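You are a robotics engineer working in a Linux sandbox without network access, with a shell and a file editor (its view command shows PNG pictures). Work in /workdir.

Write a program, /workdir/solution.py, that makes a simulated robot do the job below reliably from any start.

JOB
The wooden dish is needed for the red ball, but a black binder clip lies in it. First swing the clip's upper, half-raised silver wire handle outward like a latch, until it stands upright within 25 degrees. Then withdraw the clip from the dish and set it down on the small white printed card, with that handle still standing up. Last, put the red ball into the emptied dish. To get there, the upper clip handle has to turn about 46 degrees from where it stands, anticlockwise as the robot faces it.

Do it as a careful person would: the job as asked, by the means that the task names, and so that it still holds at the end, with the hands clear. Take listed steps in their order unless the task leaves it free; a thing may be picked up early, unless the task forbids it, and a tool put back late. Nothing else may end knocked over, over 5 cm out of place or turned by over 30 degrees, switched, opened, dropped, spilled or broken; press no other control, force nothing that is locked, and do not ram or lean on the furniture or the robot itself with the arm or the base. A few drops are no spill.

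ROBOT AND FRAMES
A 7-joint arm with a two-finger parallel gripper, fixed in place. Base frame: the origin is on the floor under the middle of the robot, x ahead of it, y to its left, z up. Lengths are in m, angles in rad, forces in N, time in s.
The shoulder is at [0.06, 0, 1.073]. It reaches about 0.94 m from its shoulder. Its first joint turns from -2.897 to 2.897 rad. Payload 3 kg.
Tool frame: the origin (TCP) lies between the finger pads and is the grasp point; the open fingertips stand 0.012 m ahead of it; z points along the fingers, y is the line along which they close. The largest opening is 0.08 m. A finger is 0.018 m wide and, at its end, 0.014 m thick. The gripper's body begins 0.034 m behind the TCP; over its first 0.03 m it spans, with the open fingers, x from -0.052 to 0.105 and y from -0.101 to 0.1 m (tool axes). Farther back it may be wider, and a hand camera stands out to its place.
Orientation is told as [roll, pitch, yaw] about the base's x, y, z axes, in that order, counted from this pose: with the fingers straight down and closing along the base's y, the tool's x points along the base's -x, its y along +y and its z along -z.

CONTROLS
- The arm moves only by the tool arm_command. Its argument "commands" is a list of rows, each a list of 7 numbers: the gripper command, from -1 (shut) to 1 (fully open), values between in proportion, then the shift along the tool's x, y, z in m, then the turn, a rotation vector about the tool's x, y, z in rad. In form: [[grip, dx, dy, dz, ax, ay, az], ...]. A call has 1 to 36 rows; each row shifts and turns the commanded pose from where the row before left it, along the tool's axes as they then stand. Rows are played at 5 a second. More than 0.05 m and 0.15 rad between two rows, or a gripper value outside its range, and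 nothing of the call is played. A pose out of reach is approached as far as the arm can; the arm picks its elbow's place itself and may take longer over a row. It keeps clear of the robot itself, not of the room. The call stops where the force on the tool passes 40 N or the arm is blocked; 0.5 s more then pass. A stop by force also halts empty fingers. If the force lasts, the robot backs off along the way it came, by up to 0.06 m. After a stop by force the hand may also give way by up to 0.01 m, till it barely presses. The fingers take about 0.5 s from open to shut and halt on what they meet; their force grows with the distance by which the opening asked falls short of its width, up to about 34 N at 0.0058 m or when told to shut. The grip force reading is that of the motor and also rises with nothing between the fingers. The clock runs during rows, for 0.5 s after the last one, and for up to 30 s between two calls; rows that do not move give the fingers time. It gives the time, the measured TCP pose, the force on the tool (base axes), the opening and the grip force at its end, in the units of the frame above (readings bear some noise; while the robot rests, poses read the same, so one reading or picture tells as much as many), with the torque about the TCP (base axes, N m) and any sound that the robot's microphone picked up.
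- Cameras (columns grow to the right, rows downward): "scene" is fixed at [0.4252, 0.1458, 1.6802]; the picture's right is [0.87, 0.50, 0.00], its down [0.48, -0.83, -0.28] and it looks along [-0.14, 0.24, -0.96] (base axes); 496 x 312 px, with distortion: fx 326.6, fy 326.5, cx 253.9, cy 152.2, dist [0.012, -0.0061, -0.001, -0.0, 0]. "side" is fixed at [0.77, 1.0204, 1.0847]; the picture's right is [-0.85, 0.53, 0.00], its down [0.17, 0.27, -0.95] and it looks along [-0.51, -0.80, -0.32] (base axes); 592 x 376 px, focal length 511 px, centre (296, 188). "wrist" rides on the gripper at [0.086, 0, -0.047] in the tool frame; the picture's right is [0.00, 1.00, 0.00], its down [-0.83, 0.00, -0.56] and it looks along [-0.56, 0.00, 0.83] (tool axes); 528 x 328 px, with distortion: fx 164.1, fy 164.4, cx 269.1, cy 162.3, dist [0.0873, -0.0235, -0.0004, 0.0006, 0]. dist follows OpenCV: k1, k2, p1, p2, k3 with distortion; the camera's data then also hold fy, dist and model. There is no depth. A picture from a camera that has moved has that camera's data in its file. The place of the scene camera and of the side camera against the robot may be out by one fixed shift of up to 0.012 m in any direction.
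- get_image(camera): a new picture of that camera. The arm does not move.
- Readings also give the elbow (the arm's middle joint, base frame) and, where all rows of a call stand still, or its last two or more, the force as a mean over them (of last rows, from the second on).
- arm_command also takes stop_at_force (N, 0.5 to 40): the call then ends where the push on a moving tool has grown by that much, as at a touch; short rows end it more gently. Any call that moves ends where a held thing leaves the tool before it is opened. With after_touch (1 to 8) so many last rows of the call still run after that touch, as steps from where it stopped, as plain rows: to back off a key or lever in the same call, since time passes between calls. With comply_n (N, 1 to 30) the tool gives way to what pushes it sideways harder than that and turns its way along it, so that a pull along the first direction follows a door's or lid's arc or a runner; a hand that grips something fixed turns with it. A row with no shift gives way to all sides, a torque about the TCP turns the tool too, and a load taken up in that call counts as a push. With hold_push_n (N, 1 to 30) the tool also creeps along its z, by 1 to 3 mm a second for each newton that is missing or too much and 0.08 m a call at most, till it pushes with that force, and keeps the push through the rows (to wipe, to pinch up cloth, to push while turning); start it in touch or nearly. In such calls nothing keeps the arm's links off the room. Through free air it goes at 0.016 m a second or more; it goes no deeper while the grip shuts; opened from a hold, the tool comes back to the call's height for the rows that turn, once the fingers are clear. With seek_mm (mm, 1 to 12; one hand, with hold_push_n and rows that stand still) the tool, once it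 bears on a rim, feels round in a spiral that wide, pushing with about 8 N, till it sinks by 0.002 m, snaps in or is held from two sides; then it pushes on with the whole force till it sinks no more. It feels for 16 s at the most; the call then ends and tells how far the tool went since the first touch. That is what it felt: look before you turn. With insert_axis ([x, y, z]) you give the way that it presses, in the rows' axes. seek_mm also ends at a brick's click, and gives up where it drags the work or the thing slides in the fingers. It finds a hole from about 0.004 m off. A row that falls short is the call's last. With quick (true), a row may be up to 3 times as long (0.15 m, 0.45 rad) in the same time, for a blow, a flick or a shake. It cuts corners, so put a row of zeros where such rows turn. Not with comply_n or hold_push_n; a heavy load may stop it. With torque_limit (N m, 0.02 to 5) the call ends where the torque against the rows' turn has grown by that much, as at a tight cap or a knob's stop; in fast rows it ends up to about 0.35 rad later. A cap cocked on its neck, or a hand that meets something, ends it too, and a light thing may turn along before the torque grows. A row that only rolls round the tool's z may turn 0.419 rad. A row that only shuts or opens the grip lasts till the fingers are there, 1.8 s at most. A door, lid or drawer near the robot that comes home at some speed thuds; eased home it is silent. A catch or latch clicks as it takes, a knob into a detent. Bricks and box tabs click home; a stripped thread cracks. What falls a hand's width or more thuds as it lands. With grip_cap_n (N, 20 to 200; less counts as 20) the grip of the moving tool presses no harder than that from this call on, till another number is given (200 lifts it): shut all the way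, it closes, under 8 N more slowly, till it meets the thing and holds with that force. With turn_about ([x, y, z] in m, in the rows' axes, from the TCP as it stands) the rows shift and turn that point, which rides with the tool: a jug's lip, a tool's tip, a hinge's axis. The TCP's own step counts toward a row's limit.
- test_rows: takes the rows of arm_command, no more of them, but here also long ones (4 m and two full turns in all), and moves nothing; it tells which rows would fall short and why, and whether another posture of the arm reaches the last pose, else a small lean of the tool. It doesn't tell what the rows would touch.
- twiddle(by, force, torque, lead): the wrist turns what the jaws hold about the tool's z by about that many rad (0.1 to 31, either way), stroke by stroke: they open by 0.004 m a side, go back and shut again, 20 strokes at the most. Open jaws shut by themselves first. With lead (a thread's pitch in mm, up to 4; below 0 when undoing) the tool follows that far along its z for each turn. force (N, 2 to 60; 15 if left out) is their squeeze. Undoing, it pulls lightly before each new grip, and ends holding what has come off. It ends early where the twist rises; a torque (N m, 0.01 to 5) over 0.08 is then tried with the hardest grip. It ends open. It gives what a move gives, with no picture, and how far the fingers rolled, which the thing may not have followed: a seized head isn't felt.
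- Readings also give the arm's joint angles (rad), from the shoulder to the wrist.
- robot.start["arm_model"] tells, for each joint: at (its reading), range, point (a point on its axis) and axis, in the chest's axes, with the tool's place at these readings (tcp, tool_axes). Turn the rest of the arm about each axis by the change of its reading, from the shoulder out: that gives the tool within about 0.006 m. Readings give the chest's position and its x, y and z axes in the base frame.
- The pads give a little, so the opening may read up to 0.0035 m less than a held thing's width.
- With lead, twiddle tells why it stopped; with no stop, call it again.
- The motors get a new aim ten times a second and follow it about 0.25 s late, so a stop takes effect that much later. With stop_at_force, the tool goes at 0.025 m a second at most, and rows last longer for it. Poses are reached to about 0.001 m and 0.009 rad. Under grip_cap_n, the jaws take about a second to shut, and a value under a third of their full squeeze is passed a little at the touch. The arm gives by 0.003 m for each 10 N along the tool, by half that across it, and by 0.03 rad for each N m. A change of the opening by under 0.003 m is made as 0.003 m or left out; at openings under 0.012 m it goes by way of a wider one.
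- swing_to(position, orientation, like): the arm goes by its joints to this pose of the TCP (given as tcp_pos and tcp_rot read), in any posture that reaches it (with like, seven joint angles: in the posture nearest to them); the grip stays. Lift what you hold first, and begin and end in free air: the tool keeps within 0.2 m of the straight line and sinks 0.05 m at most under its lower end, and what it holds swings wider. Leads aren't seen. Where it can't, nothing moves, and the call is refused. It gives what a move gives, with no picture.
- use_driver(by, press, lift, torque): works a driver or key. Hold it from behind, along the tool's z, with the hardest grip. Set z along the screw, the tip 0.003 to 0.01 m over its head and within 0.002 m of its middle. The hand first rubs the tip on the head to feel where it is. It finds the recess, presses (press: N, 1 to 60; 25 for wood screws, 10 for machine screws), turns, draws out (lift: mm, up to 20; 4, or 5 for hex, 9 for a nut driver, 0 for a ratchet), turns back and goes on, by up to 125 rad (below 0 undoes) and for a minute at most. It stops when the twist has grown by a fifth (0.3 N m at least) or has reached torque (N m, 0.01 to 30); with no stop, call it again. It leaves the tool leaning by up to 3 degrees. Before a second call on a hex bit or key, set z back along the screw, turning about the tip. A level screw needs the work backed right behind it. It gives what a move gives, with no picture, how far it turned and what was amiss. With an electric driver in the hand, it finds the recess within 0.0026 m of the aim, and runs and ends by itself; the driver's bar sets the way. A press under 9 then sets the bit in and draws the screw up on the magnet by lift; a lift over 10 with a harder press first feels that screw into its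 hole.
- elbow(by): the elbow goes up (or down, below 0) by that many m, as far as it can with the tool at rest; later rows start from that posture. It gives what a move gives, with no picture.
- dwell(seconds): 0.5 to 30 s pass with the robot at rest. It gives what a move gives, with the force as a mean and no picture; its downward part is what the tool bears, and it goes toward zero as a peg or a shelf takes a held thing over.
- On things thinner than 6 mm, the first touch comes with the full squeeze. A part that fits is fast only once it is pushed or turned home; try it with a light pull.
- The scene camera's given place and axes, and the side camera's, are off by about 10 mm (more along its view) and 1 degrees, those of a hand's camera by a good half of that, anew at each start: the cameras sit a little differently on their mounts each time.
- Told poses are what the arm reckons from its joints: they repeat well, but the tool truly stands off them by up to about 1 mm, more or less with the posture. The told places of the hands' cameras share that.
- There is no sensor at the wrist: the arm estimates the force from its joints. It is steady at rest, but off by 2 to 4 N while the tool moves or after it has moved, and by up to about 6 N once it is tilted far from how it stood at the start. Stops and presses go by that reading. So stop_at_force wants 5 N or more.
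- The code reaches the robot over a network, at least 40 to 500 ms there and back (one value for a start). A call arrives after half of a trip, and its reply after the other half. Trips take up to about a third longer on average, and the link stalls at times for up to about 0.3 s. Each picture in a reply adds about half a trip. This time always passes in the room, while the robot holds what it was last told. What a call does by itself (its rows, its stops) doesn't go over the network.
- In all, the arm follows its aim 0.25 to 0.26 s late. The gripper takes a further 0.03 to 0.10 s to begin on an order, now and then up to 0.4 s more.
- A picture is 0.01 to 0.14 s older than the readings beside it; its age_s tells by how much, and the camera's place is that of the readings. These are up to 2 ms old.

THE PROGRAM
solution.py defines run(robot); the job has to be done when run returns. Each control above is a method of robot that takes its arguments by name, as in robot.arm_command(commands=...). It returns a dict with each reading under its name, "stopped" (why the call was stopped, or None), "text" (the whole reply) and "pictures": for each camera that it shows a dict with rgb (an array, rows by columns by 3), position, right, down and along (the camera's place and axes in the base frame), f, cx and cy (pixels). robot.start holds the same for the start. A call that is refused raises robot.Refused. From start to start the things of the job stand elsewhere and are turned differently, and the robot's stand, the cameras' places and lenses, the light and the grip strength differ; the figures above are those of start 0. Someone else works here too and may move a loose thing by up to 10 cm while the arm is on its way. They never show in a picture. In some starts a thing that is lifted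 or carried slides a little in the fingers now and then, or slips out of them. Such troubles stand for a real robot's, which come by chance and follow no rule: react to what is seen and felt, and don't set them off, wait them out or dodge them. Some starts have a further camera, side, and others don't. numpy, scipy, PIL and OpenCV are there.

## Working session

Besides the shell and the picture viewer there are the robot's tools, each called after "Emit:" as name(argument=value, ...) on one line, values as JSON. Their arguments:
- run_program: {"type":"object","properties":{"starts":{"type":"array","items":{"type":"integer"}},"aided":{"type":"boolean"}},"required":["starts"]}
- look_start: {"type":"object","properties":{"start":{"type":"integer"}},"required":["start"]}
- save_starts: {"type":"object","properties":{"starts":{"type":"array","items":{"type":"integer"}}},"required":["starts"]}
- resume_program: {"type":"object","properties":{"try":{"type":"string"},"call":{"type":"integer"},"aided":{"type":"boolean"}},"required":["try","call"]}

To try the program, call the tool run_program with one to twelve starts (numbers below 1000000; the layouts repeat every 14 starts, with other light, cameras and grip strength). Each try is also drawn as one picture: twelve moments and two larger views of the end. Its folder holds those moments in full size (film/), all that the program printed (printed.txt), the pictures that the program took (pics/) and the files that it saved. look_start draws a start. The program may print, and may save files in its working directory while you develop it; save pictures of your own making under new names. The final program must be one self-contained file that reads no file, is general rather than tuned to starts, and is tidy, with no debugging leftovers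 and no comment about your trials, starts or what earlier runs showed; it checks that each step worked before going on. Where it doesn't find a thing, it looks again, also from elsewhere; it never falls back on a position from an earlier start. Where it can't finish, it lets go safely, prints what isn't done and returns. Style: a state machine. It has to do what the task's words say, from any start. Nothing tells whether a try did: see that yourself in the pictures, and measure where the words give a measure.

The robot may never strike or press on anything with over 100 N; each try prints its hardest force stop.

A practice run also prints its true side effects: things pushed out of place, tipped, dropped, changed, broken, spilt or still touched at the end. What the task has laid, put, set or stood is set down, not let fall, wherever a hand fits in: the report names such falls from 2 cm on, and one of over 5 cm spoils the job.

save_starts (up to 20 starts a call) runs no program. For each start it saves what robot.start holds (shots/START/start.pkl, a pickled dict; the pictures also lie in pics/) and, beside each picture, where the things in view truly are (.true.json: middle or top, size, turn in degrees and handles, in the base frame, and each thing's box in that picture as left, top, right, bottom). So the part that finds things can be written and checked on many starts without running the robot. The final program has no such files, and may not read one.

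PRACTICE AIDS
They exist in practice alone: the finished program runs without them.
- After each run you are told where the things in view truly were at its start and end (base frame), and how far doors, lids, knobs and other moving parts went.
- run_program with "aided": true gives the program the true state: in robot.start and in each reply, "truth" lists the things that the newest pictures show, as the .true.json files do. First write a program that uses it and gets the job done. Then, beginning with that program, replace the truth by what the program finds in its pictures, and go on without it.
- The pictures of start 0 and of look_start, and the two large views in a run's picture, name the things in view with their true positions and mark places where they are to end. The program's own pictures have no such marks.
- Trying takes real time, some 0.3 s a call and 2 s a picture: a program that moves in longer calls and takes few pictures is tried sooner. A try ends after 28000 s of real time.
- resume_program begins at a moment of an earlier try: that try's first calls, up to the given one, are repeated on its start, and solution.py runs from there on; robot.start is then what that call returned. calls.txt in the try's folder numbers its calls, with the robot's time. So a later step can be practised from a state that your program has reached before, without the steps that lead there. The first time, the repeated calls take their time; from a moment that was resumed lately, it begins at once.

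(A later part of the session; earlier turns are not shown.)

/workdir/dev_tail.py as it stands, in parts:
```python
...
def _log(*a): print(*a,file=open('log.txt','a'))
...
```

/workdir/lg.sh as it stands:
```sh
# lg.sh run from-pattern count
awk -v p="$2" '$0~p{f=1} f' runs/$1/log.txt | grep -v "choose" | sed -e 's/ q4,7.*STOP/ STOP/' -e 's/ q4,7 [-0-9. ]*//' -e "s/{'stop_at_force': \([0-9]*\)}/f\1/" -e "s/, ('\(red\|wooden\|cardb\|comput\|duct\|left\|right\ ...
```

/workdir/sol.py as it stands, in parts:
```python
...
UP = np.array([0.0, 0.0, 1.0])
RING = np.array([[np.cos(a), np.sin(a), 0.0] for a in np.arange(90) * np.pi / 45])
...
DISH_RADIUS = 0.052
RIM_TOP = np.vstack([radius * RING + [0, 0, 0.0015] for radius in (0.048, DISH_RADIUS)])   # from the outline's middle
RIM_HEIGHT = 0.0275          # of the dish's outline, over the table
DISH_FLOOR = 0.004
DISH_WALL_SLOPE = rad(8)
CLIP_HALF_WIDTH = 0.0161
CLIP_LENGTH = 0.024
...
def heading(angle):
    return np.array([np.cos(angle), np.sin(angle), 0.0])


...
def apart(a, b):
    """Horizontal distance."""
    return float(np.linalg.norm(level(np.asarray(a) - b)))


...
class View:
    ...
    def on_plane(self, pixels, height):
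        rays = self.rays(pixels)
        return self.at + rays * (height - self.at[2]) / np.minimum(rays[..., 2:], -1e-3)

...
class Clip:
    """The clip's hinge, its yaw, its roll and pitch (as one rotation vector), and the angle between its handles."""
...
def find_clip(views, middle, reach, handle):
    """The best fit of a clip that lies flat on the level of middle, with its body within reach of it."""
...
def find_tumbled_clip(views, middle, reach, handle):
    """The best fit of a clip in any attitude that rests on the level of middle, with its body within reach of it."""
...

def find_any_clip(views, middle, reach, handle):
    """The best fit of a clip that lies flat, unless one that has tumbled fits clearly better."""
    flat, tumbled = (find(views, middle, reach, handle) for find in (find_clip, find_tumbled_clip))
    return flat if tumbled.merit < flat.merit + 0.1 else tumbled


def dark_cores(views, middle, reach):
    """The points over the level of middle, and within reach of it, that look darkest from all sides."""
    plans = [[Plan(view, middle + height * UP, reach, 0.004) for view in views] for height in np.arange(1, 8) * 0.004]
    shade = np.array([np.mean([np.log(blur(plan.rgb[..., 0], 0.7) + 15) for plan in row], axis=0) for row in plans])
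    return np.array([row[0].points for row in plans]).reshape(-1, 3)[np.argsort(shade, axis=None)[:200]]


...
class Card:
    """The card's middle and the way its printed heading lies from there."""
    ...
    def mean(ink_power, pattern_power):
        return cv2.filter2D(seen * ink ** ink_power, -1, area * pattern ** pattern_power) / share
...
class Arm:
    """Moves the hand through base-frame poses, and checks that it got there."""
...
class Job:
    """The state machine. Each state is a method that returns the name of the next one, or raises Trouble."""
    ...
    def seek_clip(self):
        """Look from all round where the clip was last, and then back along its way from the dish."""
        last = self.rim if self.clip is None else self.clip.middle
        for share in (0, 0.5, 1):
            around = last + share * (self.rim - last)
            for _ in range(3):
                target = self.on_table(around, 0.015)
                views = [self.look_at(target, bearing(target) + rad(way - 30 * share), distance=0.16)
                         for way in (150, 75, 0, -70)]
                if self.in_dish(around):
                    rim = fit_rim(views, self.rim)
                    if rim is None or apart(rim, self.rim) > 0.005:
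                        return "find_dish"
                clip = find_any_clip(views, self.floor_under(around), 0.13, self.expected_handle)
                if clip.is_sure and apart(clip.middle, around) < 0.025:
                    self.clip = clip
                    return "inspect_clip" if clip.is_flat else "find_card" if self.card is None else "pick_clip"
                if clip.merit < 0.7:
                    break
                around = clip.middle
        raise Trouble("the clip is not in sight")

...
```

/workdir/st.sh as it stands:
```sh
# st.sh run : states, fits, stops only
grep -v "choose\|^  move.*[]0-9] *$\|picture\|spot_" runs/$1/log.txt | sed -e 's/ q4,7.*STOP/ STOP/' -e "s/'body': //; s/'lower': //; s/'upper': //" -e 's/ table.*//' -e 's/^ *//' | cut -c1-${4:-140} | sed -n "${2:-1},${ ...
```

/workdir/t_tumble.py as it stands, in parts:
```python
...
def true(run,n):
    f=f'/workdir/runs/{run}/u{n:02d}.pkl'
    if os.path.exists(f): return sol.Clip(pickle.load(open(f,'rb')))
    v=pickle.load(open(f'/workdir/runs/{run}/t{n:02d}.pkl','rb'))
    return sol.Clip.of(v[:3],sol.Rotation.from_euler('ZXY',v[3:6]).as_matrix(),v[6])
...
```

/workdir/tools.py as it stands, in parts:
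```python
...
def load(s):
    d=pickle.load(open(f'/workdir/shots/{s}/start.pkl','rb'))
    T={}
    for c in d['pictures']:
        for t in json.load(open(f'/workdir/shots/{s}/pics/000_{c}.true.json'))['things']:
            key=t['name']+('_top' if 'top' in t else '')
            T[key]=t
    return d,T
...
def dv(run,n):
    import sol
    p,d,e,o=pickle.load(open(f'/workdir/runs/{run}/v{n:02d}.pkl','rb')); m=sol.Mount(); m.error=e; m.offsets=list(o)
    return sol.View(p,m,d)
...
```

View /workdir/runs/014_start8/film.png

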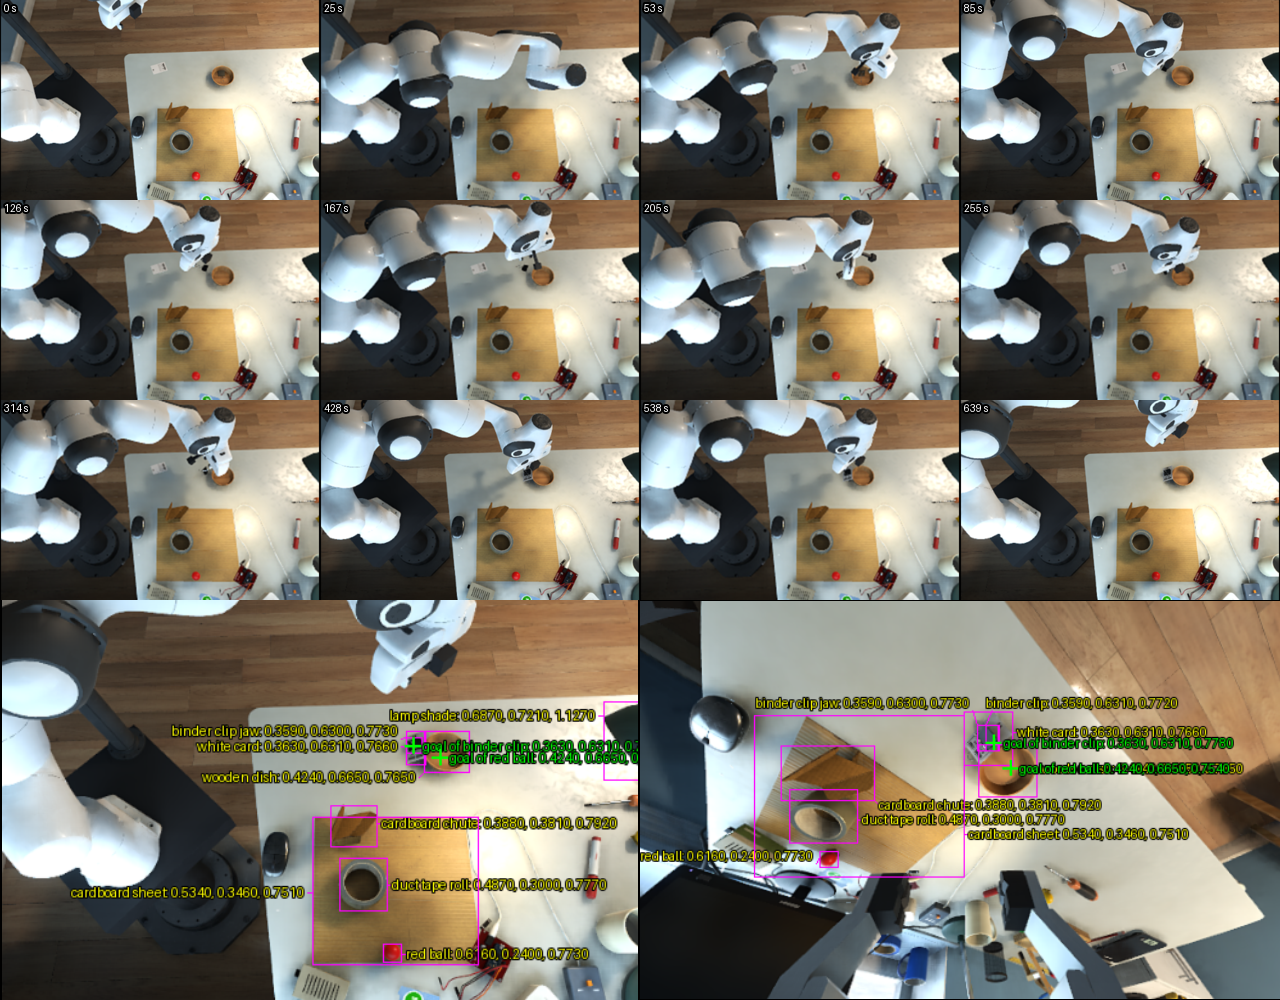

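```bash
cd /workdir && sed -n 198,256p runs/014_start8/log.txt | grep -v choose | sed -e 's/ q4,7 [-0-9. ]*//' | python3 -c "
import sys,re
for l in sys.stdin:
    l=l.rstrip()
    if 'picture' in l:
        m=re.findall(r\"\('(?:white pr|black bi|upper cl)[^)]*\)\",l); print(l[:13],m)
    else: print(l[:190])"
```

```text
STATE carry_clip t 342.8 table 0.7498
  move 15 {} Pose([0.1555 0.4814 0.8118] yaw 60 lean [ 21. -12.]) gap 0.0163 F [-0.6, 0.4, -1.4]
  picture 43  ["('upper cl', [0.17, 0.509, 0.815], 87.3, None)"]
     held_clip Clip([0.1704 0.5085 0.8142] yaw 60.2 roll 0.3 pitch -89.3 handle 94.2 {})
  picture 44  ["('upper cl', [0.171, 0.509, 0.815], 87.3, None)"]
     spot_card [0.5602, Card([0.17  0.502 0.75 ] 60)]
     spot_card [0.5602, Card([0.17  0.502 0.75 ] 60)]
STATE set_clip_down t 347.4 table 0.7498
  move 12 {} Pose([0.1645 0.4965 0.829 ] yaw 60 lean [-39.  22.]) gap 0.0163 F [1.7, 1.4, 2.0]
  move 3 {'stop_at_force': 12} Pose([0.1643 0.4966 0.8074] yaw 60 lean [-39.  22.]) gap 0.0163 F [2.5, 1.2, 1.9]
  picture 45  ["('upper cl', [0.17, 0.509, 0.779], 86.5, None)"]
     held_clip Clip([0.1704 0.5083 0.7793] yaw 60.3 roll 0.1 pitch -20.0 handle 94.2 {})
  move 14 {'stop_at_force': 6} Pose([0.164  0.4968 0.789 ] yaw 60 lean [-39.  22.]) gap 0.0163 F [1.9, 1.3, 2.2]
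  move 1 {} Pose([0.164  0.4968 0.7891] yaw 60 lean [-39.  22.]) gap 0.0342 F [1.8, 1.2, 2.2]
  move 10 {'stop_at_force': 15} Pose([0.1636 0.4964 0.8289] yaw 60 lean [-39.  22.]) gap 0.0342 F [2.1, 0.7, 2.1]
STATE seek_clip t 362.0 table 0.7498
  move 34 {} Pose([0.1658 0.4985 0.849 ] yaw 229 lean [-0.  0.]) gap 0.0342 F [-0.2, -0.2, 0.4]
  picture 46  ["('upper cl', [0.171, 0.51, 0.755], 89.7, None)"]
  move 12 {} Pose([0.1667 0.4933 0.8499] yaw 153 lean [-0. -0.]) gap 0.0342 F [1.1, 0.5, 0.8]
  picture 47  ["('upper cl', [0.171, 0.51, 0.755], 89.7, None)"]
  move 12 {} Pose([0.1612 0.491  0.8501] yaw 78 lean [ 0. -0.]) gap 0.0342 F [-0.9, 0.9, -0.1]
  picture 48  ["('upper cl', [0.171, 0.51, 0.755], 89.7, None)"]
  move 12 {} Pose([0.1579 0.495  0.8506] yaw 8 lean [ 0. -0.]) gap 0.0342 F [0.3, 0.5, -0.3]
  picture 49  ["('upper cl', [0.171, 0.51, 0.755], 89.7, None)"]
     find_clip Clip([0.1701 0.5089 0.754 ] yaw 61.2 roll 0.0 pitch 0.0 handle 99.3 {'body': 0.75, 'lower': 0.56, 'upper': 0.58})
     find_tumbled_clip Clip([0.1702 0.509  0.754 ] yaw 61.5 roll 0.0 pitch 1.4 handle 100.9 {'body': 0.75, 'lower': 0.6, 'upper': 0.58})
STATE inspect_clip t 381.5 table 0.7498
  move 17 {} Pose([0.1715 0.5064 0.8488] yaw 111 lean [-0. -0.]) gap 0.0342 F [-0.4, 0.7, -0.3]
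  picture 50  ["('upper cl', [0.171, 0.51, 0.755], 89.7, None)"]
  move 13 {} Pose([0.1721 0.5097 0.8494] yaw 191 lean [-0.  0.]) gap 0.0342 F [-0.6, 1.3, -0.2]
  picture 51  ["('upper cl', [0.171, 0.51, 0.755], 89.7, None)"]
     find_clip Clip([0.1702 0.5089 0.7538] yaw 61.2 roll 0.0 pitch 0.0 handle 99.3 {'body': 0.72, 'lower': 0.63, 'upper': 0.6})
     spot_card [0.5662, Card([0.17  0.499 0.75 ] 60)]
     spot_card [0.5915, Card([0.167 0.499 0.75 ] 60)]
     spot_card [0.5855, Card([0.167 0.502 0.75 ] 70)]
     spot_card [0.5915, Card([0.167 0.499 0.75 ] 60)]
STATE pick_clip t 402.1 table 0.7498
  move 21 {} Pose([0.1677 0.5041 0.8344] yaw 61 lean [0. 0.]) gap 0.0342 F [-0.2, 0.2, 0.0]
  picture 52  ["('upper cl', [0.171, 0.51, 0.755], 89.7, None)"]
  move 11 {'stop_at_force': 12} Pose([0.1681 0.5047 0.7842] yaw 61 lean [0. 0.]) gap 0.0342 F [0.0, -0.1, 0.7]
  move 1 {'grip_cap_n': 20} Pose([0.1677 0.5043 0.7843] yaw 61 lean [-0. -0.]) gap 0.0163 F [0.2, 0.9, 1.5]
  move 4 {'stop_at_force': 15} Pose([0.1678 0.5041 0.8229] yaw 61 lean [-0. -0.]) gap 0.0163 F [0.2, 1.6, -0.1]
  picture 53  ["('upper cl', [0.17, 0.509, 0.793], 89.9, None)"]
     held_clip Clip([0.1703 0.5087 0.7924] yaw 61.2 roll 0.0 pitch 0.0 handle 99.3 {})
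  move 18 {} Pose([0.3905 0.6491 0.8224] yaw -32 lean [-0.  0.]) gap 0.0163 F [-0.8, 0.4, 0.1]
  move 1 {} Pose([0.3905 0.6491 0.8225] yaw -32 lean [-0.  0.]) gap 0.0222 F [-0.8, 0.4, 0.1]
  move 4 {} Pose([0.3492 0.6207 0.8334] yaw -15 lean [-0.  0.]) gap 0.0222 F [0.2, 0.9, 0.1]
  move 1 {} Pose([0.3495 0.6207 0.8332] yaw -15 lean [-0.  0.]) gap 0.0 F [0.3, 0.9, 0.1]
DROP 4 r=0.037 -> Clip([0.368 0.622 0.77 ] yaw -51.4 roll 37.5 pitch -3.3 handle 96.4 {}) r=0.074 tilt=38
  move 1 {} Pose([0.3494 0.621  0.8333] yaw -15 lean [-0.  0.]) gap 0.0341 F [0.8, 0.7, -0.4]
  move 3 {} Pose([0.3489 0.6211 0.8499] yaw -15 lean [-0.  0.]) gap 0.0341 F [-0.8, 0.5, -1.0]
STATE seek_clip t 434.8 table 0.7498
```

```bash
cd /workdir && python3 - <<'E'
import pickle,numpy as np,cv2
ims=[]
for n in (45,49,52,53):
    p=pickle.load(open(f'runs/014_start8/v{n:02d}.pkl','rb'))[0]
    im=np.asarray(p['rgb'])[60:300,130:410,:3]
    ims.append(cv2.resize(im,None,fx=2,fy=2,interpolation=cv2.INTER_CUBIC))
cv2.imwrite('pics/z.png',np.vstack([np.hstack(ims[:2]),np.hstack(ims[2:])])[...,::-1])
E
```

```text
(no output)
```

View /workdir/pics/z.png

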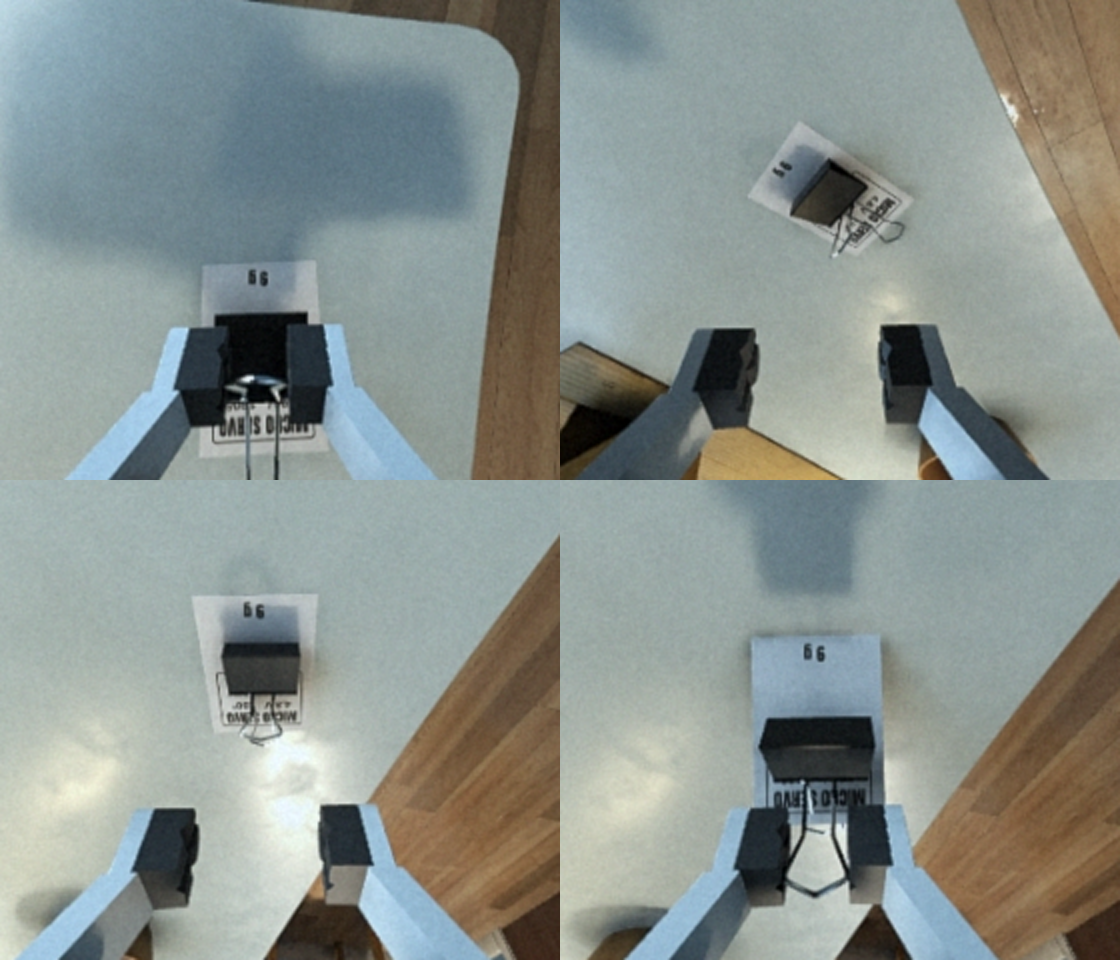

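```bash
cd /workdir && cat runs/014_start7/printed.txt; sh st.sh 014_start7 1 400 | grep -n "DROP"; grep -c . runs/014_start7/log.txt
```

```text
carry_clip: DROP r=0.066 tilt=1
carry_clip: DROP r=0.080 tilt=90
carry_clip: DROP r=0.079 tilt=1
carry_clip: DROP r=0.045 tilt=1
seek_clip: the clip is not in sight
inspect_clip: the clip does not lie flat where it should be
inspect_clip: the clip does not lie flat where it should be
pick_clip: the fingers shut to 0.000 m, so they do not hold the clip
Not done: putting the ball into the dish
12:DROP 1 r=0.044 -> Clip([0.418 0.575 0.753] yaw -52.3 roll -0.0 pitch -1.1 handle 95.7 {}) r=0.066 tilt=1
23:DROP 2 r=0.052 -> Clip([0.388 0.596 0.774] yaw 51.5 roll -0.0 pitch -90.2 handle 79.1 {}) r=0.080 tilt=90
42:DROP 3 r=0.032 -> Clip([0.393 0.581 0.753] yaw -71.4 roll -0.0 pitch -1.1 handle 82.6 {}) r=0.079 tilt=1
51:DROP 4 r=0.035 -> Clip([0.429 0.599 0.782] yaw -47.8 roll -0.6 pitch 0.1 handle 85.8 {}) r=0.045 tilt=1
725
```

```bash
cd /workdir && sh st.sh 014_start7 51 140; sh st.sh 014_start7 8 50
```

```text
DROP 4 r=0.035 -> Clip([0.429 0.599 0.782] yaw -47.8 roll -0.6 pitch 0.1 handle 85.8 {}) r=0.045 tilt=1
STATE seek_clip t 391.6
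find_clip Clip([0.4252 0.6167 0.7545] yaw -38.8 roll 0.0 pitch 0.0 handle 85.7 {0.29, 0.16, 0.14})
find_tumbled_clip Clip([0.4247 0.5975 0.7726] yaw -49.1 roll -44.9 pitch -8.7 handle 80.1 {0.37, 0.21, 0.22})
fit_rim [0.4596 0.6299 0.7774]
find_clip Clip([0.4223 0.6131 0.7588] yaw 32.5 roll 0.0 pitch 0.0 handle 81.5 {0.3, 0.09, 0.14})
find_tumbled_clip Clip([0.4208 0.5969 0.7712] yaw -43.3 roll -62.3 pitch 6.0 handle 83.3 {0.41, 0.15, 0.25})
fit_rim [0.4598 0.6299 0.7774]
find_clip Clip([0.4212 0.6117 0.7594] yaw 34.7 roll 0.0 pitch 0.0 handle 78.7 {0.32, 0.07, 0.12})
find_tumbled_clip Clip([0.4226 0.5968 0.7717] yaw -43.9 roll -59.6 pitch 2.7 handle 83.0 {0.41, 0.18, 0.25})
fit_rim [0.4596 0.6298 0.7774]
find_clip Clip([0.4835 0.6485 0.7632] yaw -137.7 roll 0.0 pitch 0.0 handle 13.6 {0.34, 0.06, 0.07})
find_tumbled_clip Clip([0.427  0.6027 0.7747] yaw -52.4 roll 22.7 pitch 22.6 handle 108.9 {0.46, 0.18, 0.28})
fit_rim [0.4597 0.63   0.7774]
find_clip Clip([0.4171 0.6022 0.759 ] yaw -28.1 roll 0.0 pitch 0.0 handle 71.0 {0.27, 0.12, 0.19})
find_tumbled_clip Clip([0.426  0.6021 0.776 ] yaw -55.6 roll 21.4 pitch 15.9 handle 72.2 {0.49, 0.21, 0.26})
fit_rim [0.4597 0.63   0.7774]
find_clip Clip([0.4177 0.6    0.761 ] yaw -25.9 roll 0.0 pitch 0.0 handle 66.9 {0.29, 0.15, 0.22})
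find_tumbled_clip Clip([0.4259 0.6022 0.776 ] yaw -55.9 roll 22.1 pitch 16.5 handle 72.0 {0.49, 0.22, 0.24})
fit_rim [0.4601 0.6304 0.7774]
find_clip Clip([0.4937 0.6359 0.7592] yaw -162.1 roll 0.0 pitch 0.0 handle 80.2 {0.36, 0.04, 0.06})
find_tumbled_clip Clip([0.4269 0.6025 0.7767] yaw -49.2 roll 8.2 pitch 21.5 handle 83.2 {0.46, 0.19, 0.28})
fit_rim [0.4598 0.6299 0.7774]
find_clip Clip([0.4129 0.604  0.762 ] yaw -44.7 roll 0.0 pitch 0.0 handle 56.0 {0.32, 0.1, 0.19})
find_tumbled_clip Clip([0.4268 0.6013 0.776 ] yaw -54.0 roll 20.9 pitch 22.1 handle 82.7 {0.46, 0.16, 0.33})
fit_rim [0.4599 0.63   0.7774]
find_clip Clip([0.4916 0.6404 0.7602] yaw -170.5 roll 0.0 pitch 0.0 handle 76.2 {0.34, 0.04, 0.05})
find_tumbled_clip Clip([0.4276 0.6029 0.7754] yaw -55.0 roll 22.6 pitch 24.4 handle 83.8 {0.45, 0.18, 0.34})
STATE find_dish t 652.4
fit_rim [0.4661 0.6402 0.7673]
STATE study_dish t 656.1
fit_rim [0.4605 0.6304 0.7772]
find_clip Clip([0.4338 0.5966 0.7577] yaw -80.1 roll 0.0 pitch 0.0 handle 85.8 {0.2, 0.09, 0.19})
STATE seek_clip t 670.2
find_clip Clip([0.4    0.6049 0.7564] yaw -157.3 roll 0.0 pitch 0.0 handle 95.6 {0.34, 0.06, 0.08})
find_tumbled_clip Clip([0.4217 0.6038 0.7706] yaw -33.8 roll -33.4 pitch 21.7 handle 78.9 {0.37, 0.21, 0.19})
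fit_rim [0.4595 0.6309 0.7772]
find_clip Clip([0.4201 0.6118 0.7592] yaw 34.7 roll 0.0 pitch 0.0 handle 79.0 {0.32, 0.07, 0.12})
find_tumbled_clip Clip([0.4226 0.5984 0.7736] yaw -55.7 roll -21.8 pitch 21.2 handle 81.2 {0.37, 0.11, 0.23})
fit_rim [0.4593 0.6309 0.7772]
find_clip Clip([0.4195 0.6089 0.7593] yaw 22.5 roll 0.0 pitch 0.0 handle 121.5 {0.3, 0.08, 0.21})
find_tumbled_clip Clip([0.4236 0.598  0.7739] yaw -52.7 roll -25.8 pitch 19.2 handle 84.8 {0.39, 0.11, 0.25})
fit_rim [0.4593 0.6308 0.7772]
find_clip Clip([0.4222 0.6081 0.7587] yaw -12.4 roll 0.0 pitch 0.0 handle 80.5 {0.27, 0.16, 0.14})
find_tumbled_clip Clip([0.4266 0.6028 0.7744] yaw -51.6 roll 23.5 pitch 20.8 handle 78.0 {0.46, 0.17, 0.23})
fit_rim [0.4594 0.6309 0.7772]
find_clip Clip([0.4859 0.6545 0.7604] yaw -135.5 roll 0.0 pitch 0.0 handle 38.6 {0.32, 0.06, 0.13})
find_tumbled_clip Clip([0.4268 0.6032 0.7749] yaw -53.4 roll 23.8 pitch 19.0 handle 76.1 {0.5, 0.18, 0.25})
fit_rim [0.4595 0.631  0.7772]
find_clip Clip([0.4138 0.6    0.7608] yaw -39.0 roll 0.0 pitch 0.0 handle 65.1 {0.29, 0.13, 0.2})
find_tumbled_clip Clip([0.4265 0.603  0.7747] yaw -53.0 roll 24.2 pitch 18.9 handle 79.4 {0.48, 0.17, 0.24})
fit_rim [0.46   0.6302 0.7772]
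find_clip Clip([0.4938 0.6368 0.7581] yaw -155.8 roll 0.0 pitch 0.0 handle 80.3 {0.35, 0.03, 0.06})
find_tumbled_clip Clip([0.4293 0.5987 0.7814] yaw -47.0 roll -1.9 pitch 0.4 handle 95.4 {0.64, 0.47, 0.41})
fit_rim [0.4594 0.631  0.7772]
find_clip Clip([0.4934 0.6321 0.761 ] yaw -156.4 roll 0.0 pitch 0.0 handle 35.6 {0.31, 0.08, 0.11})
find_tumbled_clip Clip([0.4288 0.5995 0.7814] yaw -47.2 roll -0.3 pitch 1.2 handle 90.4 {0.62, 0.57, 0.66})
STATE inspect_clip t 896.8
find_clip Clip([0.4227 0.6179 0.7587] yaw -57.0 roll 0.0 pitch 0.0 handle 102.2 {0.34, 0.13, 0.18})
STATE seek_clip t 913.4
fit_rim [0.4594 0.6308 0.7772]
find_clip Clip([0.4188 0.6134 0.758 ] yaw 33.6 roll 0.0 pitch 0.0 handle 81.1 {0.31, 0.06, 0.13})
find_tumbled_clip Clip([0.429  0.6034 0.7756] yaw -48.4 roll 32.2 pitch 9.0 handle 91.9 {0.41, 0.2, 0.28})
fit_rim [0.4595 0.6309 0.7772]
find_clip Clip([0.4192 0.612  0.7578] yaw 33.1 roll 0.0 pitch 0.0 handle 79.4 {0.31, 0.07, 0.13})
find_tumbled_clip Clip([0.4241 0.5977 0.775 ] yaw -53.7 roll 113.4 pitch 3.9 handle 90.7 {0.39, 0.25, 0.08})
find_clip Clip([0.4199 0.6388 0.755 ] yaw 43.0 roll 0.0 pitch 0.0 handle 100.8 {0.28, 0.12, 0.09})
find_tumbled_clip Clip([0.4285 0.6006 0.7802] yaw -47.2 roll 3.3 pitch 2.0 handle 89.0 {0.58, 0.33, 0.48})
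STATE inspect_clip t 983.9
find_clip Clip([0.4253 0.6303 0.7562] yaw 33.0 roll 0.0 pitch 0.0 handle 92.1 {0.33, 0.14, 0.13})
STATE seek_clip t 1002.1
fit_rim [0.4596 0.6309 0.7772]
find_clip Clip([0.4194 0.6121 0.759 ] yaw 34.2 roll 0.0 pitch 0.0 handle 79.4 {0.32, 0.07, 0.12})
find_tumbled_clip Clip([0.4282 0.6001 0.7801] yaw -48.4 roll 15.7 pitch 1.3 handle 88.6 {0.5, 0.34, 0.34})
STATE pick_clip t 1016.7
STATE seek_clip t 1038.6
fit_rim [0.4596 0.6309 0.7772]
find_clip Clip([0.3742 0.5871 0.7576] yaw -67.3 roll 0.0 pitch 0.0 handle 111.9 {0.37, 0.17, 0.21})
find_tumbled_clip Clip([0.3815 0.5904 0.7654] yaw -79.8 roll 103.6 pitch 6.7 handle 100.3 {0.67, 0.52, 0.38})
find_clip Clip([0.3782 0.5886 0.7536] yaw -52.5 roll 0.0 pitch 0.0 handle 82.2 {0.33, 0.18, 0.17})
find_tumbled_clip Clip([0.3803 0.5906 0.7642] yaw -86.6 roll 101.0 pitch 12.0 handle 98.7 {0.66, 0.42, 0.4})
STATE pick_clip t 1086.7
held_clip Clip([0.3799 0.5901 0.8053] yaw -86.6 roll 101.0 pitch 12.0 handle 98.7 {})
STATE carry_clip t 1115.1
held_clip Clip([0.1659 0.3546 0.8047] yaw -20.5 roll 101.1 pitch 12.5 handle 98.7 {})
STATE set_clip_down t 1120.3
held_clip Clip([0.1652 0.3544 0.7812] yaw -20.1 roll 49.6 pitch 5.9 handle 98.7 {})
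move 13 {'stop_at_force': 6} Pose([0.1599 0.3662 0.7827] yaw 253 lean [-14.  10.]) gap 0.0244 F [-0.4, -1.1, 0.1] STOP stopped in row 13: th
STATE seek_clip t 1133.2
find_clip Clip([0.1641 0.3598 0.7527] yaw -18.9 roll 0.0 pitch 0.0 handle 97.2 {0.58, 0.63, 0.51})
find_clip Clip([0.4517 0.6357 0.757 ] yaw -43.7 roll 0.0 pitch 0.0 handle 96.4 {0.42, 0.7, 0.58})
STATE find_card t 41.4
STATE pick_clip t 53.0
held_clip Clip([0.4517 0.6348 0.7929] yaw -43.7 roll 0.0 pitch 0.0 handle 96.4 {})
DROP 1 r=0.044 -> Clip([0.418 0.575 0.753] yaw -52.3 roll -0.0 pitch -1.1 handle 95.7 {}) r=0.066 tilt=1
STATE seek_clip t 76.5
find_clip Clip([0.4173 0.5759 0.7528] yaw -52.8 roll 0.0 pitch 0.0 handle 95.6 {0.44, 0.61, 0.56})
find_tumbled_clip Clip([0.4162 0.5752 0.7564] yaw -54.1 roll 29.8 pitch 6.4 handle 103.7 {0.39, 0.43, 0.25})
find_clip Clip([0.4172 0.5762 0.7528] yaw -52.8 roll 0.0 pitch 0.0 handle 95.2 {0.45, 0.73, 0.57})
find_tumbled_clip Clip([0.4172 0.5762 0.7528] yaw -52.6 roll 0.0 pitch -0.1 handle 95.2 {0.45, 0.73, 0.57})
STATE inspect_clip t 125.8
find_clip Clip([0.4177 0.5761 0.7524] yaw -52.4 roll 0.0 pitch 0.0 handle 95.9 {0.43, 0.68, 0.64})
STATE find_card t 142.7
STATE pick_clip t 153.8
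held_clip Clip([0.4177 0.5755 0.7927] yaw -52.4 roll 0.0 pitch 0.0 handle 95.9 {})
DROP 2 r=0.052 -> Clip([0.388 0.596 0.774] yaw 51.5 roll -0.0 pitch -90.2 handle 79.1 {}) r=0.080 tilt=90
STATE seek_clip t 178.2
find_clip Clip([0.3977 0.5979 0.7551] yaw 15.8 roll 0.0 pitch 0.0 handle 109.4 {0.42, 0.13, 0.23})
find_tumbled_clip Clip([0.3871 0.596  0.774 ] yaw 50.9 roll 1.4 pitch -89.1 handle 79.7 {0.69, 0.55, 0.7})
find_clip Clip([0.3724 0.5831 0.7555] yaw -137.2 roll 0.0 pitch 0.0 handle 135.7 {0.42, 0.14, 0.3})
find_tumbled_clip Clip([0.3869 0.5962 0.7746] yaw 50.9 roll 1.0 pitch -90.5 handle 80.3 {0.69, 0.41, 0.69})
STATE pick_clip t 222.4
held_clip Clip([0.3856 0.5963 0.8142] yaw 50.9 roll 1.0 pitch -90.4 handle 80.3 {})
STATE carry_clip t 244.1
held_clip Clip([0.1664 0.3567 0.813 ] yaw -5.1 roll 1.2 pitch -90.5 handle 80.3 {})
STATE set_clip_down t 249.1
held_clip Clip([0.166  0.3559 0.7839] yaw -5.2 roll 0.7 pitch -35.1 handle 80.3 {})
STATE seek_clip t 260.9
find_clip Clip([0.1652 0.3543 0.7542] yaw -3.1 roll 0.0 pitch 0.0 handle 75.6 {0.46, 0.41, 0.45})
find_tumbled_clip Clip([0.1894 0.2588 0.7751] yaw -130.7 roll 3.5 pitch -99.5 handle 73.8 {0.34, 0.06, 0.09})
STATE inspect_clip t 279.8
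find_clip Clip([0.1698 0.3544 0.753 ] yaw -5.3 roll 0.0 pitch 0.0 handle 82.6 {0.7, 0.71, 0.69})
STATE pick_clip t 295.5
held_clip Clip([0.1696 0.3544 0.7927] yaw -5.3 roll 0.0 pitch 0.0 handle 82.6 {})
DROP 3 r=0.032 -> Clip([0.393 0.581 0.753] yaw -71.4 roll -0.0 pitch -1.1 handle 82.6 {}) r=0.079 tilt=1
STATE seek_clip t 323.5
find_clip Clip([0.392  0.5822 0.7531] yaw -71.9 roll 0.0 pitch 0.0 handle 82.5 {0.6, 0.78, 0.58})
find_tumbled_clip Clip([0.3915 0.5822 0.7527] yaw -71.1 roll -0.6 pitch -1.1 handle 81.0 {0.6, 0.78, 0.59})
STATE inspect_clip t 341.5
find_clip Clip([0.3921 0.5818 0.7529] yaw -71.6 roll 0.0 pitch 0.0 handle 82.6 {0.55, 0.77, 0.64})
STATE find_card t 358.3
STATE pick_clip t 369.2
held_clip Clip([0.3915 0.5823 0.7934] yaw -71.6 roll 0.0 pitch 0.0 handle 82.6 {})
```

```bash
cd /workdir && cat t_tumble.py; cat t_show.py | head -30; awk '/DROP 4/{f=1} f' runs/014_start7/log.txt | grep "picture" | head -12 | cut -c1-14
```

```text
import sys,pickle,sol,numpy as np,glob,os,time,re
from tools import *
from multiprocessing import Pool
def true(run,n):
    f=f'/workdir/runs/{run}/u{n:02d}.pkl'
    if os.path.exists(f): return sol.Clip(pickle.load(open(f,'rb')))
    v=pickle.load(open(f'/workdir/runs/{run}/t{n:02d}.pkl','rb'))
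    return sol.Clip.of(v[:3],sol.Rotation.from_euler('ZXY',v[3:6]).as_matrix(),v[6])
def cases(pats,most=1):
    out=[]
    for pat in pats:
      for d in sorted(glob.glob(f'runs/{pat}*')):
        run=d[5:]; st=None; ns=[]; seen={}
        for l in list(open(d+'/log.txt'))+['STATE end t 0 table 0']:
            if l.startswith('DROP'): seen={}
            if l.startswith('STATE'):
                if st in('seek_clip','examine_clip') and len(ns)>1 and seen.get(st,0)<most:
                    seen[st]=seen.get(st,0)+1; out.append((run,st,ns,table))
                st=l.split()[1]; ns=[]; table=float(l.split()[-1]) if 'None' not in l else 0
            if l.startswith('  picture'): ns.append(int(l.split()[1]))
    return out
def one(a):
    run,st,ns,table=a
    V=[dv(run,n) for n in ns]; T=true(run,ns[-1])
    mid=np.mean([v.on_plane(v.middle,table+0.01) for v in V],axis=0); mid[2]=table+0.002
    t=time.time()
    c=sol.find_any_clip(V,mid,0.13 if st=='seek_clip' else 0.04,np.radians(95))
    err=sol.Rotation.from_matrix(c.axes.T@T.axes).magnitude()
    return '%-13s %-5s n%-3d tilt %3.0f off %3.0f | err %4.1f mm %5.1f deg h %4.1f sup %s sure %d %.0fs'%(run,st[:4],ns[0],np.degrees(T.tilt),1e3*sol.apart(mid,T.middle),1e3*np.linalg.norm(c.middle-T.middle),np.degrees(err),np.degrees(c.handle-T.handle),np.round(list(c.support.values()),2),c.is_sure,time.time()-t)
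if __name__=='__main__':
    with Pool(2) as P:
        for r in P.imap(one,cases(sys.argv[2:],int(sys.argv[1]))): print(r,flush=True)
import sys,pickle,sol,numpy as np
from tools import *
from t_tumble import true
def lines(c): return [(c.points_of(p),col) for p,col in (('body',(0,255,0)),('lower',(255,0,255)),('upper',(0,255,255)))]
if __name__=='__main__':
    ims=[]
    for a in sys.argv[1:]:
        run,ns=a.split(':')
        for n in map(int,ns.split(',')):
            v=dv(run,n); c=true(run,n)
            ims.append(crop(v,c.middle+[0,0,0.005],50,4,lines(c) if len(ims)%2 else None,1.2))
    sheet(ims,4)
  picture 58 [
  picture 59 [
  picture 60 [
  picture 61 [
  picture 62 [
  picture 63 [
  picture 64 [
  picture 65 [
  picture 66 [
  picture 67 [
  picture 68 [
  picture 69 [
```

```bash
cd /workdir && python3 - <<'E'
import re
p='src/30_clip.py'; s=open(p).read()
old=s[s.index('def find_any_clip'):s.index('def dark_cores')]
new='''def find_any_clip(views, middle, reach, handle, rim):
    """The best fit of a clip that lies flat, unless one that has tumbled or lies on the rim fits clearly better."""
    flat, odd = find_clip(views, middle, reach, handle), [find_tumbled_clip(views, middle, reach, handle)]
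    if apart(middle, rim) < reach:
        odd.append(find_clip(views, rim + RIM_RISE * UP, DISH_RADIUS + 0.012, handle))
    best = max(odd, key=lambda clip: clip.merit)
    return flat if best.merit < flat.merit + 0.1 else best


'''
s=s.replace(old,new); open(p,'w').write(s)
p='src/10_view.py'; s=open(p).read()
s=s.replace('''RIM_TOP = np.vstack([radius * RING + [0, 0, 0.0015] for radius in (0.048, DISH_RADIUS)])   # from the outline's middle
RIM_HEIGHT = 0.0275          # of the dish's outline, over the table
''','''RIM_HEIGHT = 0.0275          # of the dish's outline, over the table
RIM_RISE = 0.0015            # of the rim's top, over the outline
RIM_TOP = np.vstack([radius * RING + RIM_RISE * UP for radius in (0.048, DISH_RADIUS)])
''')
open(p,'w').write(s)
p='src/70_job.py'; s=open(p).read()
s=s.replace('''0.13, self.expected_handle)
                if clip.is_sure and apart(clip.middle, around) < 0.025:
                    self.clip = clip
                    return "inspect_clip" if clip.is_flat else "find_card" if self.card is None else "pick_clip"
''','''0.13, self.expected_handle, self.rim)
                if clip.is_sure and apart(clip.middle, around) < 0.025:
                    self.clip = clip
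                    if clip.is_flat and clip.lowest < self.table + RIM_HEIGHT / 2:
                        return "inspect_clip"
                    return "find_card" if self.card is None else "pick_clip"
''')
open(p,'w').write(s)
E
sh build.sh && cat > t.py <<'E'
import sol,numpy as np,time
from tools import *
from t_tumble import true
run='014_start7'
rim=np.array([.4596,.6299,.7774])
for n0 in (58,62,66,70,74):
    ns=range(n0,n0+4)
    V=[dv(run,n) for n in ns]; T=true(run,ns[-1])
    mid=np.mean([v.on_plane(v.middle,.7598) for v in V],axis=0); mid[2]=.752
    t=time.time()
    c=sol.find_any_clip(V,mid,0.13,np.radians(85),rim)
    print(np.round(c.hinge-T.hinge,4),np.round(np.degrees(c.values[3:]-T.values[3:])),c.support,c.is_sure,time.time()-t)
E
python3 t.py
```

```text
[-0.  0. -0.] [-1.  1. -0. -5.] {'body': 0.5932570739978331, 'lower': 0.5126748213195405, 'upper': 0.28339413035515143} True 17.736966848373413
[-0.  0. -0.] [-1.  1. -0. -0.] {'body': 0.5970827896415787, 'lower': 0.46278825749244623, 'upper': 0.5314382385443343} True 17.218266487121582
[-0.  0. -0.] [-0.  1. -0. -1.] {'body': 0.6104277782054922, 'lower': 0.4821302818640233, 'upper': 0.47382376857860414} True 17.490144729614258
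[-0.  0. -0.] [-1.  1. -0. -0.] {'body': 0.5965500186537153, 'lower': 0.5184554240311797, 'upper': 0.5087018970043372} True 17.596379280090332
[-0.  0. -0.] [-0.  1. -0.  1.] {'body': 0.6123745626389056, 'lower': 0.5217597436621229, 'upper': 0.5533710665938386} True 17.157222747802734
```

```bash
cd /workdir && cat > move_tail.py <<'E'

# ---- development: falsify remembered places (as if things were moved), and lose the ball on the way
_done=set()
def _rng(self,k): return np.random.default_rng(int(self.robot.start['pictures']['wrist']['rgb'].astype(int).sum())+k+_SEED)
def _off(self,k,name):
    r=_rng(self,k); v=heading(r.uniform(0,6.283))*r.choice([0.015,0.04,0.07,0.1]); _done.add(k)
    _log('DROP MOVE',name,np.round(v,3)); print('MOVE',name,np.round(v,3)); return v
def _before(name,k,act):
    f=getattr(Job,name)
    def g(self):
        if k in _WHICH and k not in _done: act(self,k)
        return f(self)
    setattr(Job,name,g)
def _a1(self,k):
    v=_off(self,k,'dish+clip'); self.rim=self.rim+v; self.clip=Clip(self.clip.values+[*v,0,0,0,0],self.clip.support)
def _a2(self,k):
    v=_off(self,k,'card'); self.card=Card(self.card.middle+v,self.card.yaw)
def _a3(self,k): self.ball=self.ball+_off(self,k,'ball')
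def _a4(self,k): self.rim=self.rim+_off(self,k,'dish')
_before('swing_handle',1,_a1); _before('carry_clip',2,_a2); _before('pick_ball',3,_a3); _before('carry_ball',4,_a4)
_before('pick_clip',6,_a1)
_lose=[None]; _lost=[0]
_cb=Job.carry_ball
def _cb2(self):
    if 5 in _WHICH and _lost[0]<_BALLS:
        _lost[0]+=1; _lose[0]=_rng(self,50+_lost[0]).uniform(0.03,0.95)
    return _cb(self)
Job.carry_ball=_cb2
_pl=Arm._play
def _p2(self,rows,**o):
    if _lose[0] is not None and len(rows)>3:
        k=int(_lose[0]*(len(rows)-1)); _lose[0]=None
        for r in rows[k:k+3]: r[0]=0.05
        _log('DROP BALL at row',k,'of',len(rows)); print('LOSE BALL at row',k,'of',len(rows))
    return _pl(self,rows,**o)
Arm._play=_p2
E
(cat sol.py dev_tail.py move_tail.py; echo "_SEED=0; _WHICH={1,2,3,4}; _BALLS=0") > solution.py; python3 -c "import solution"
```

```text
(no output)
```

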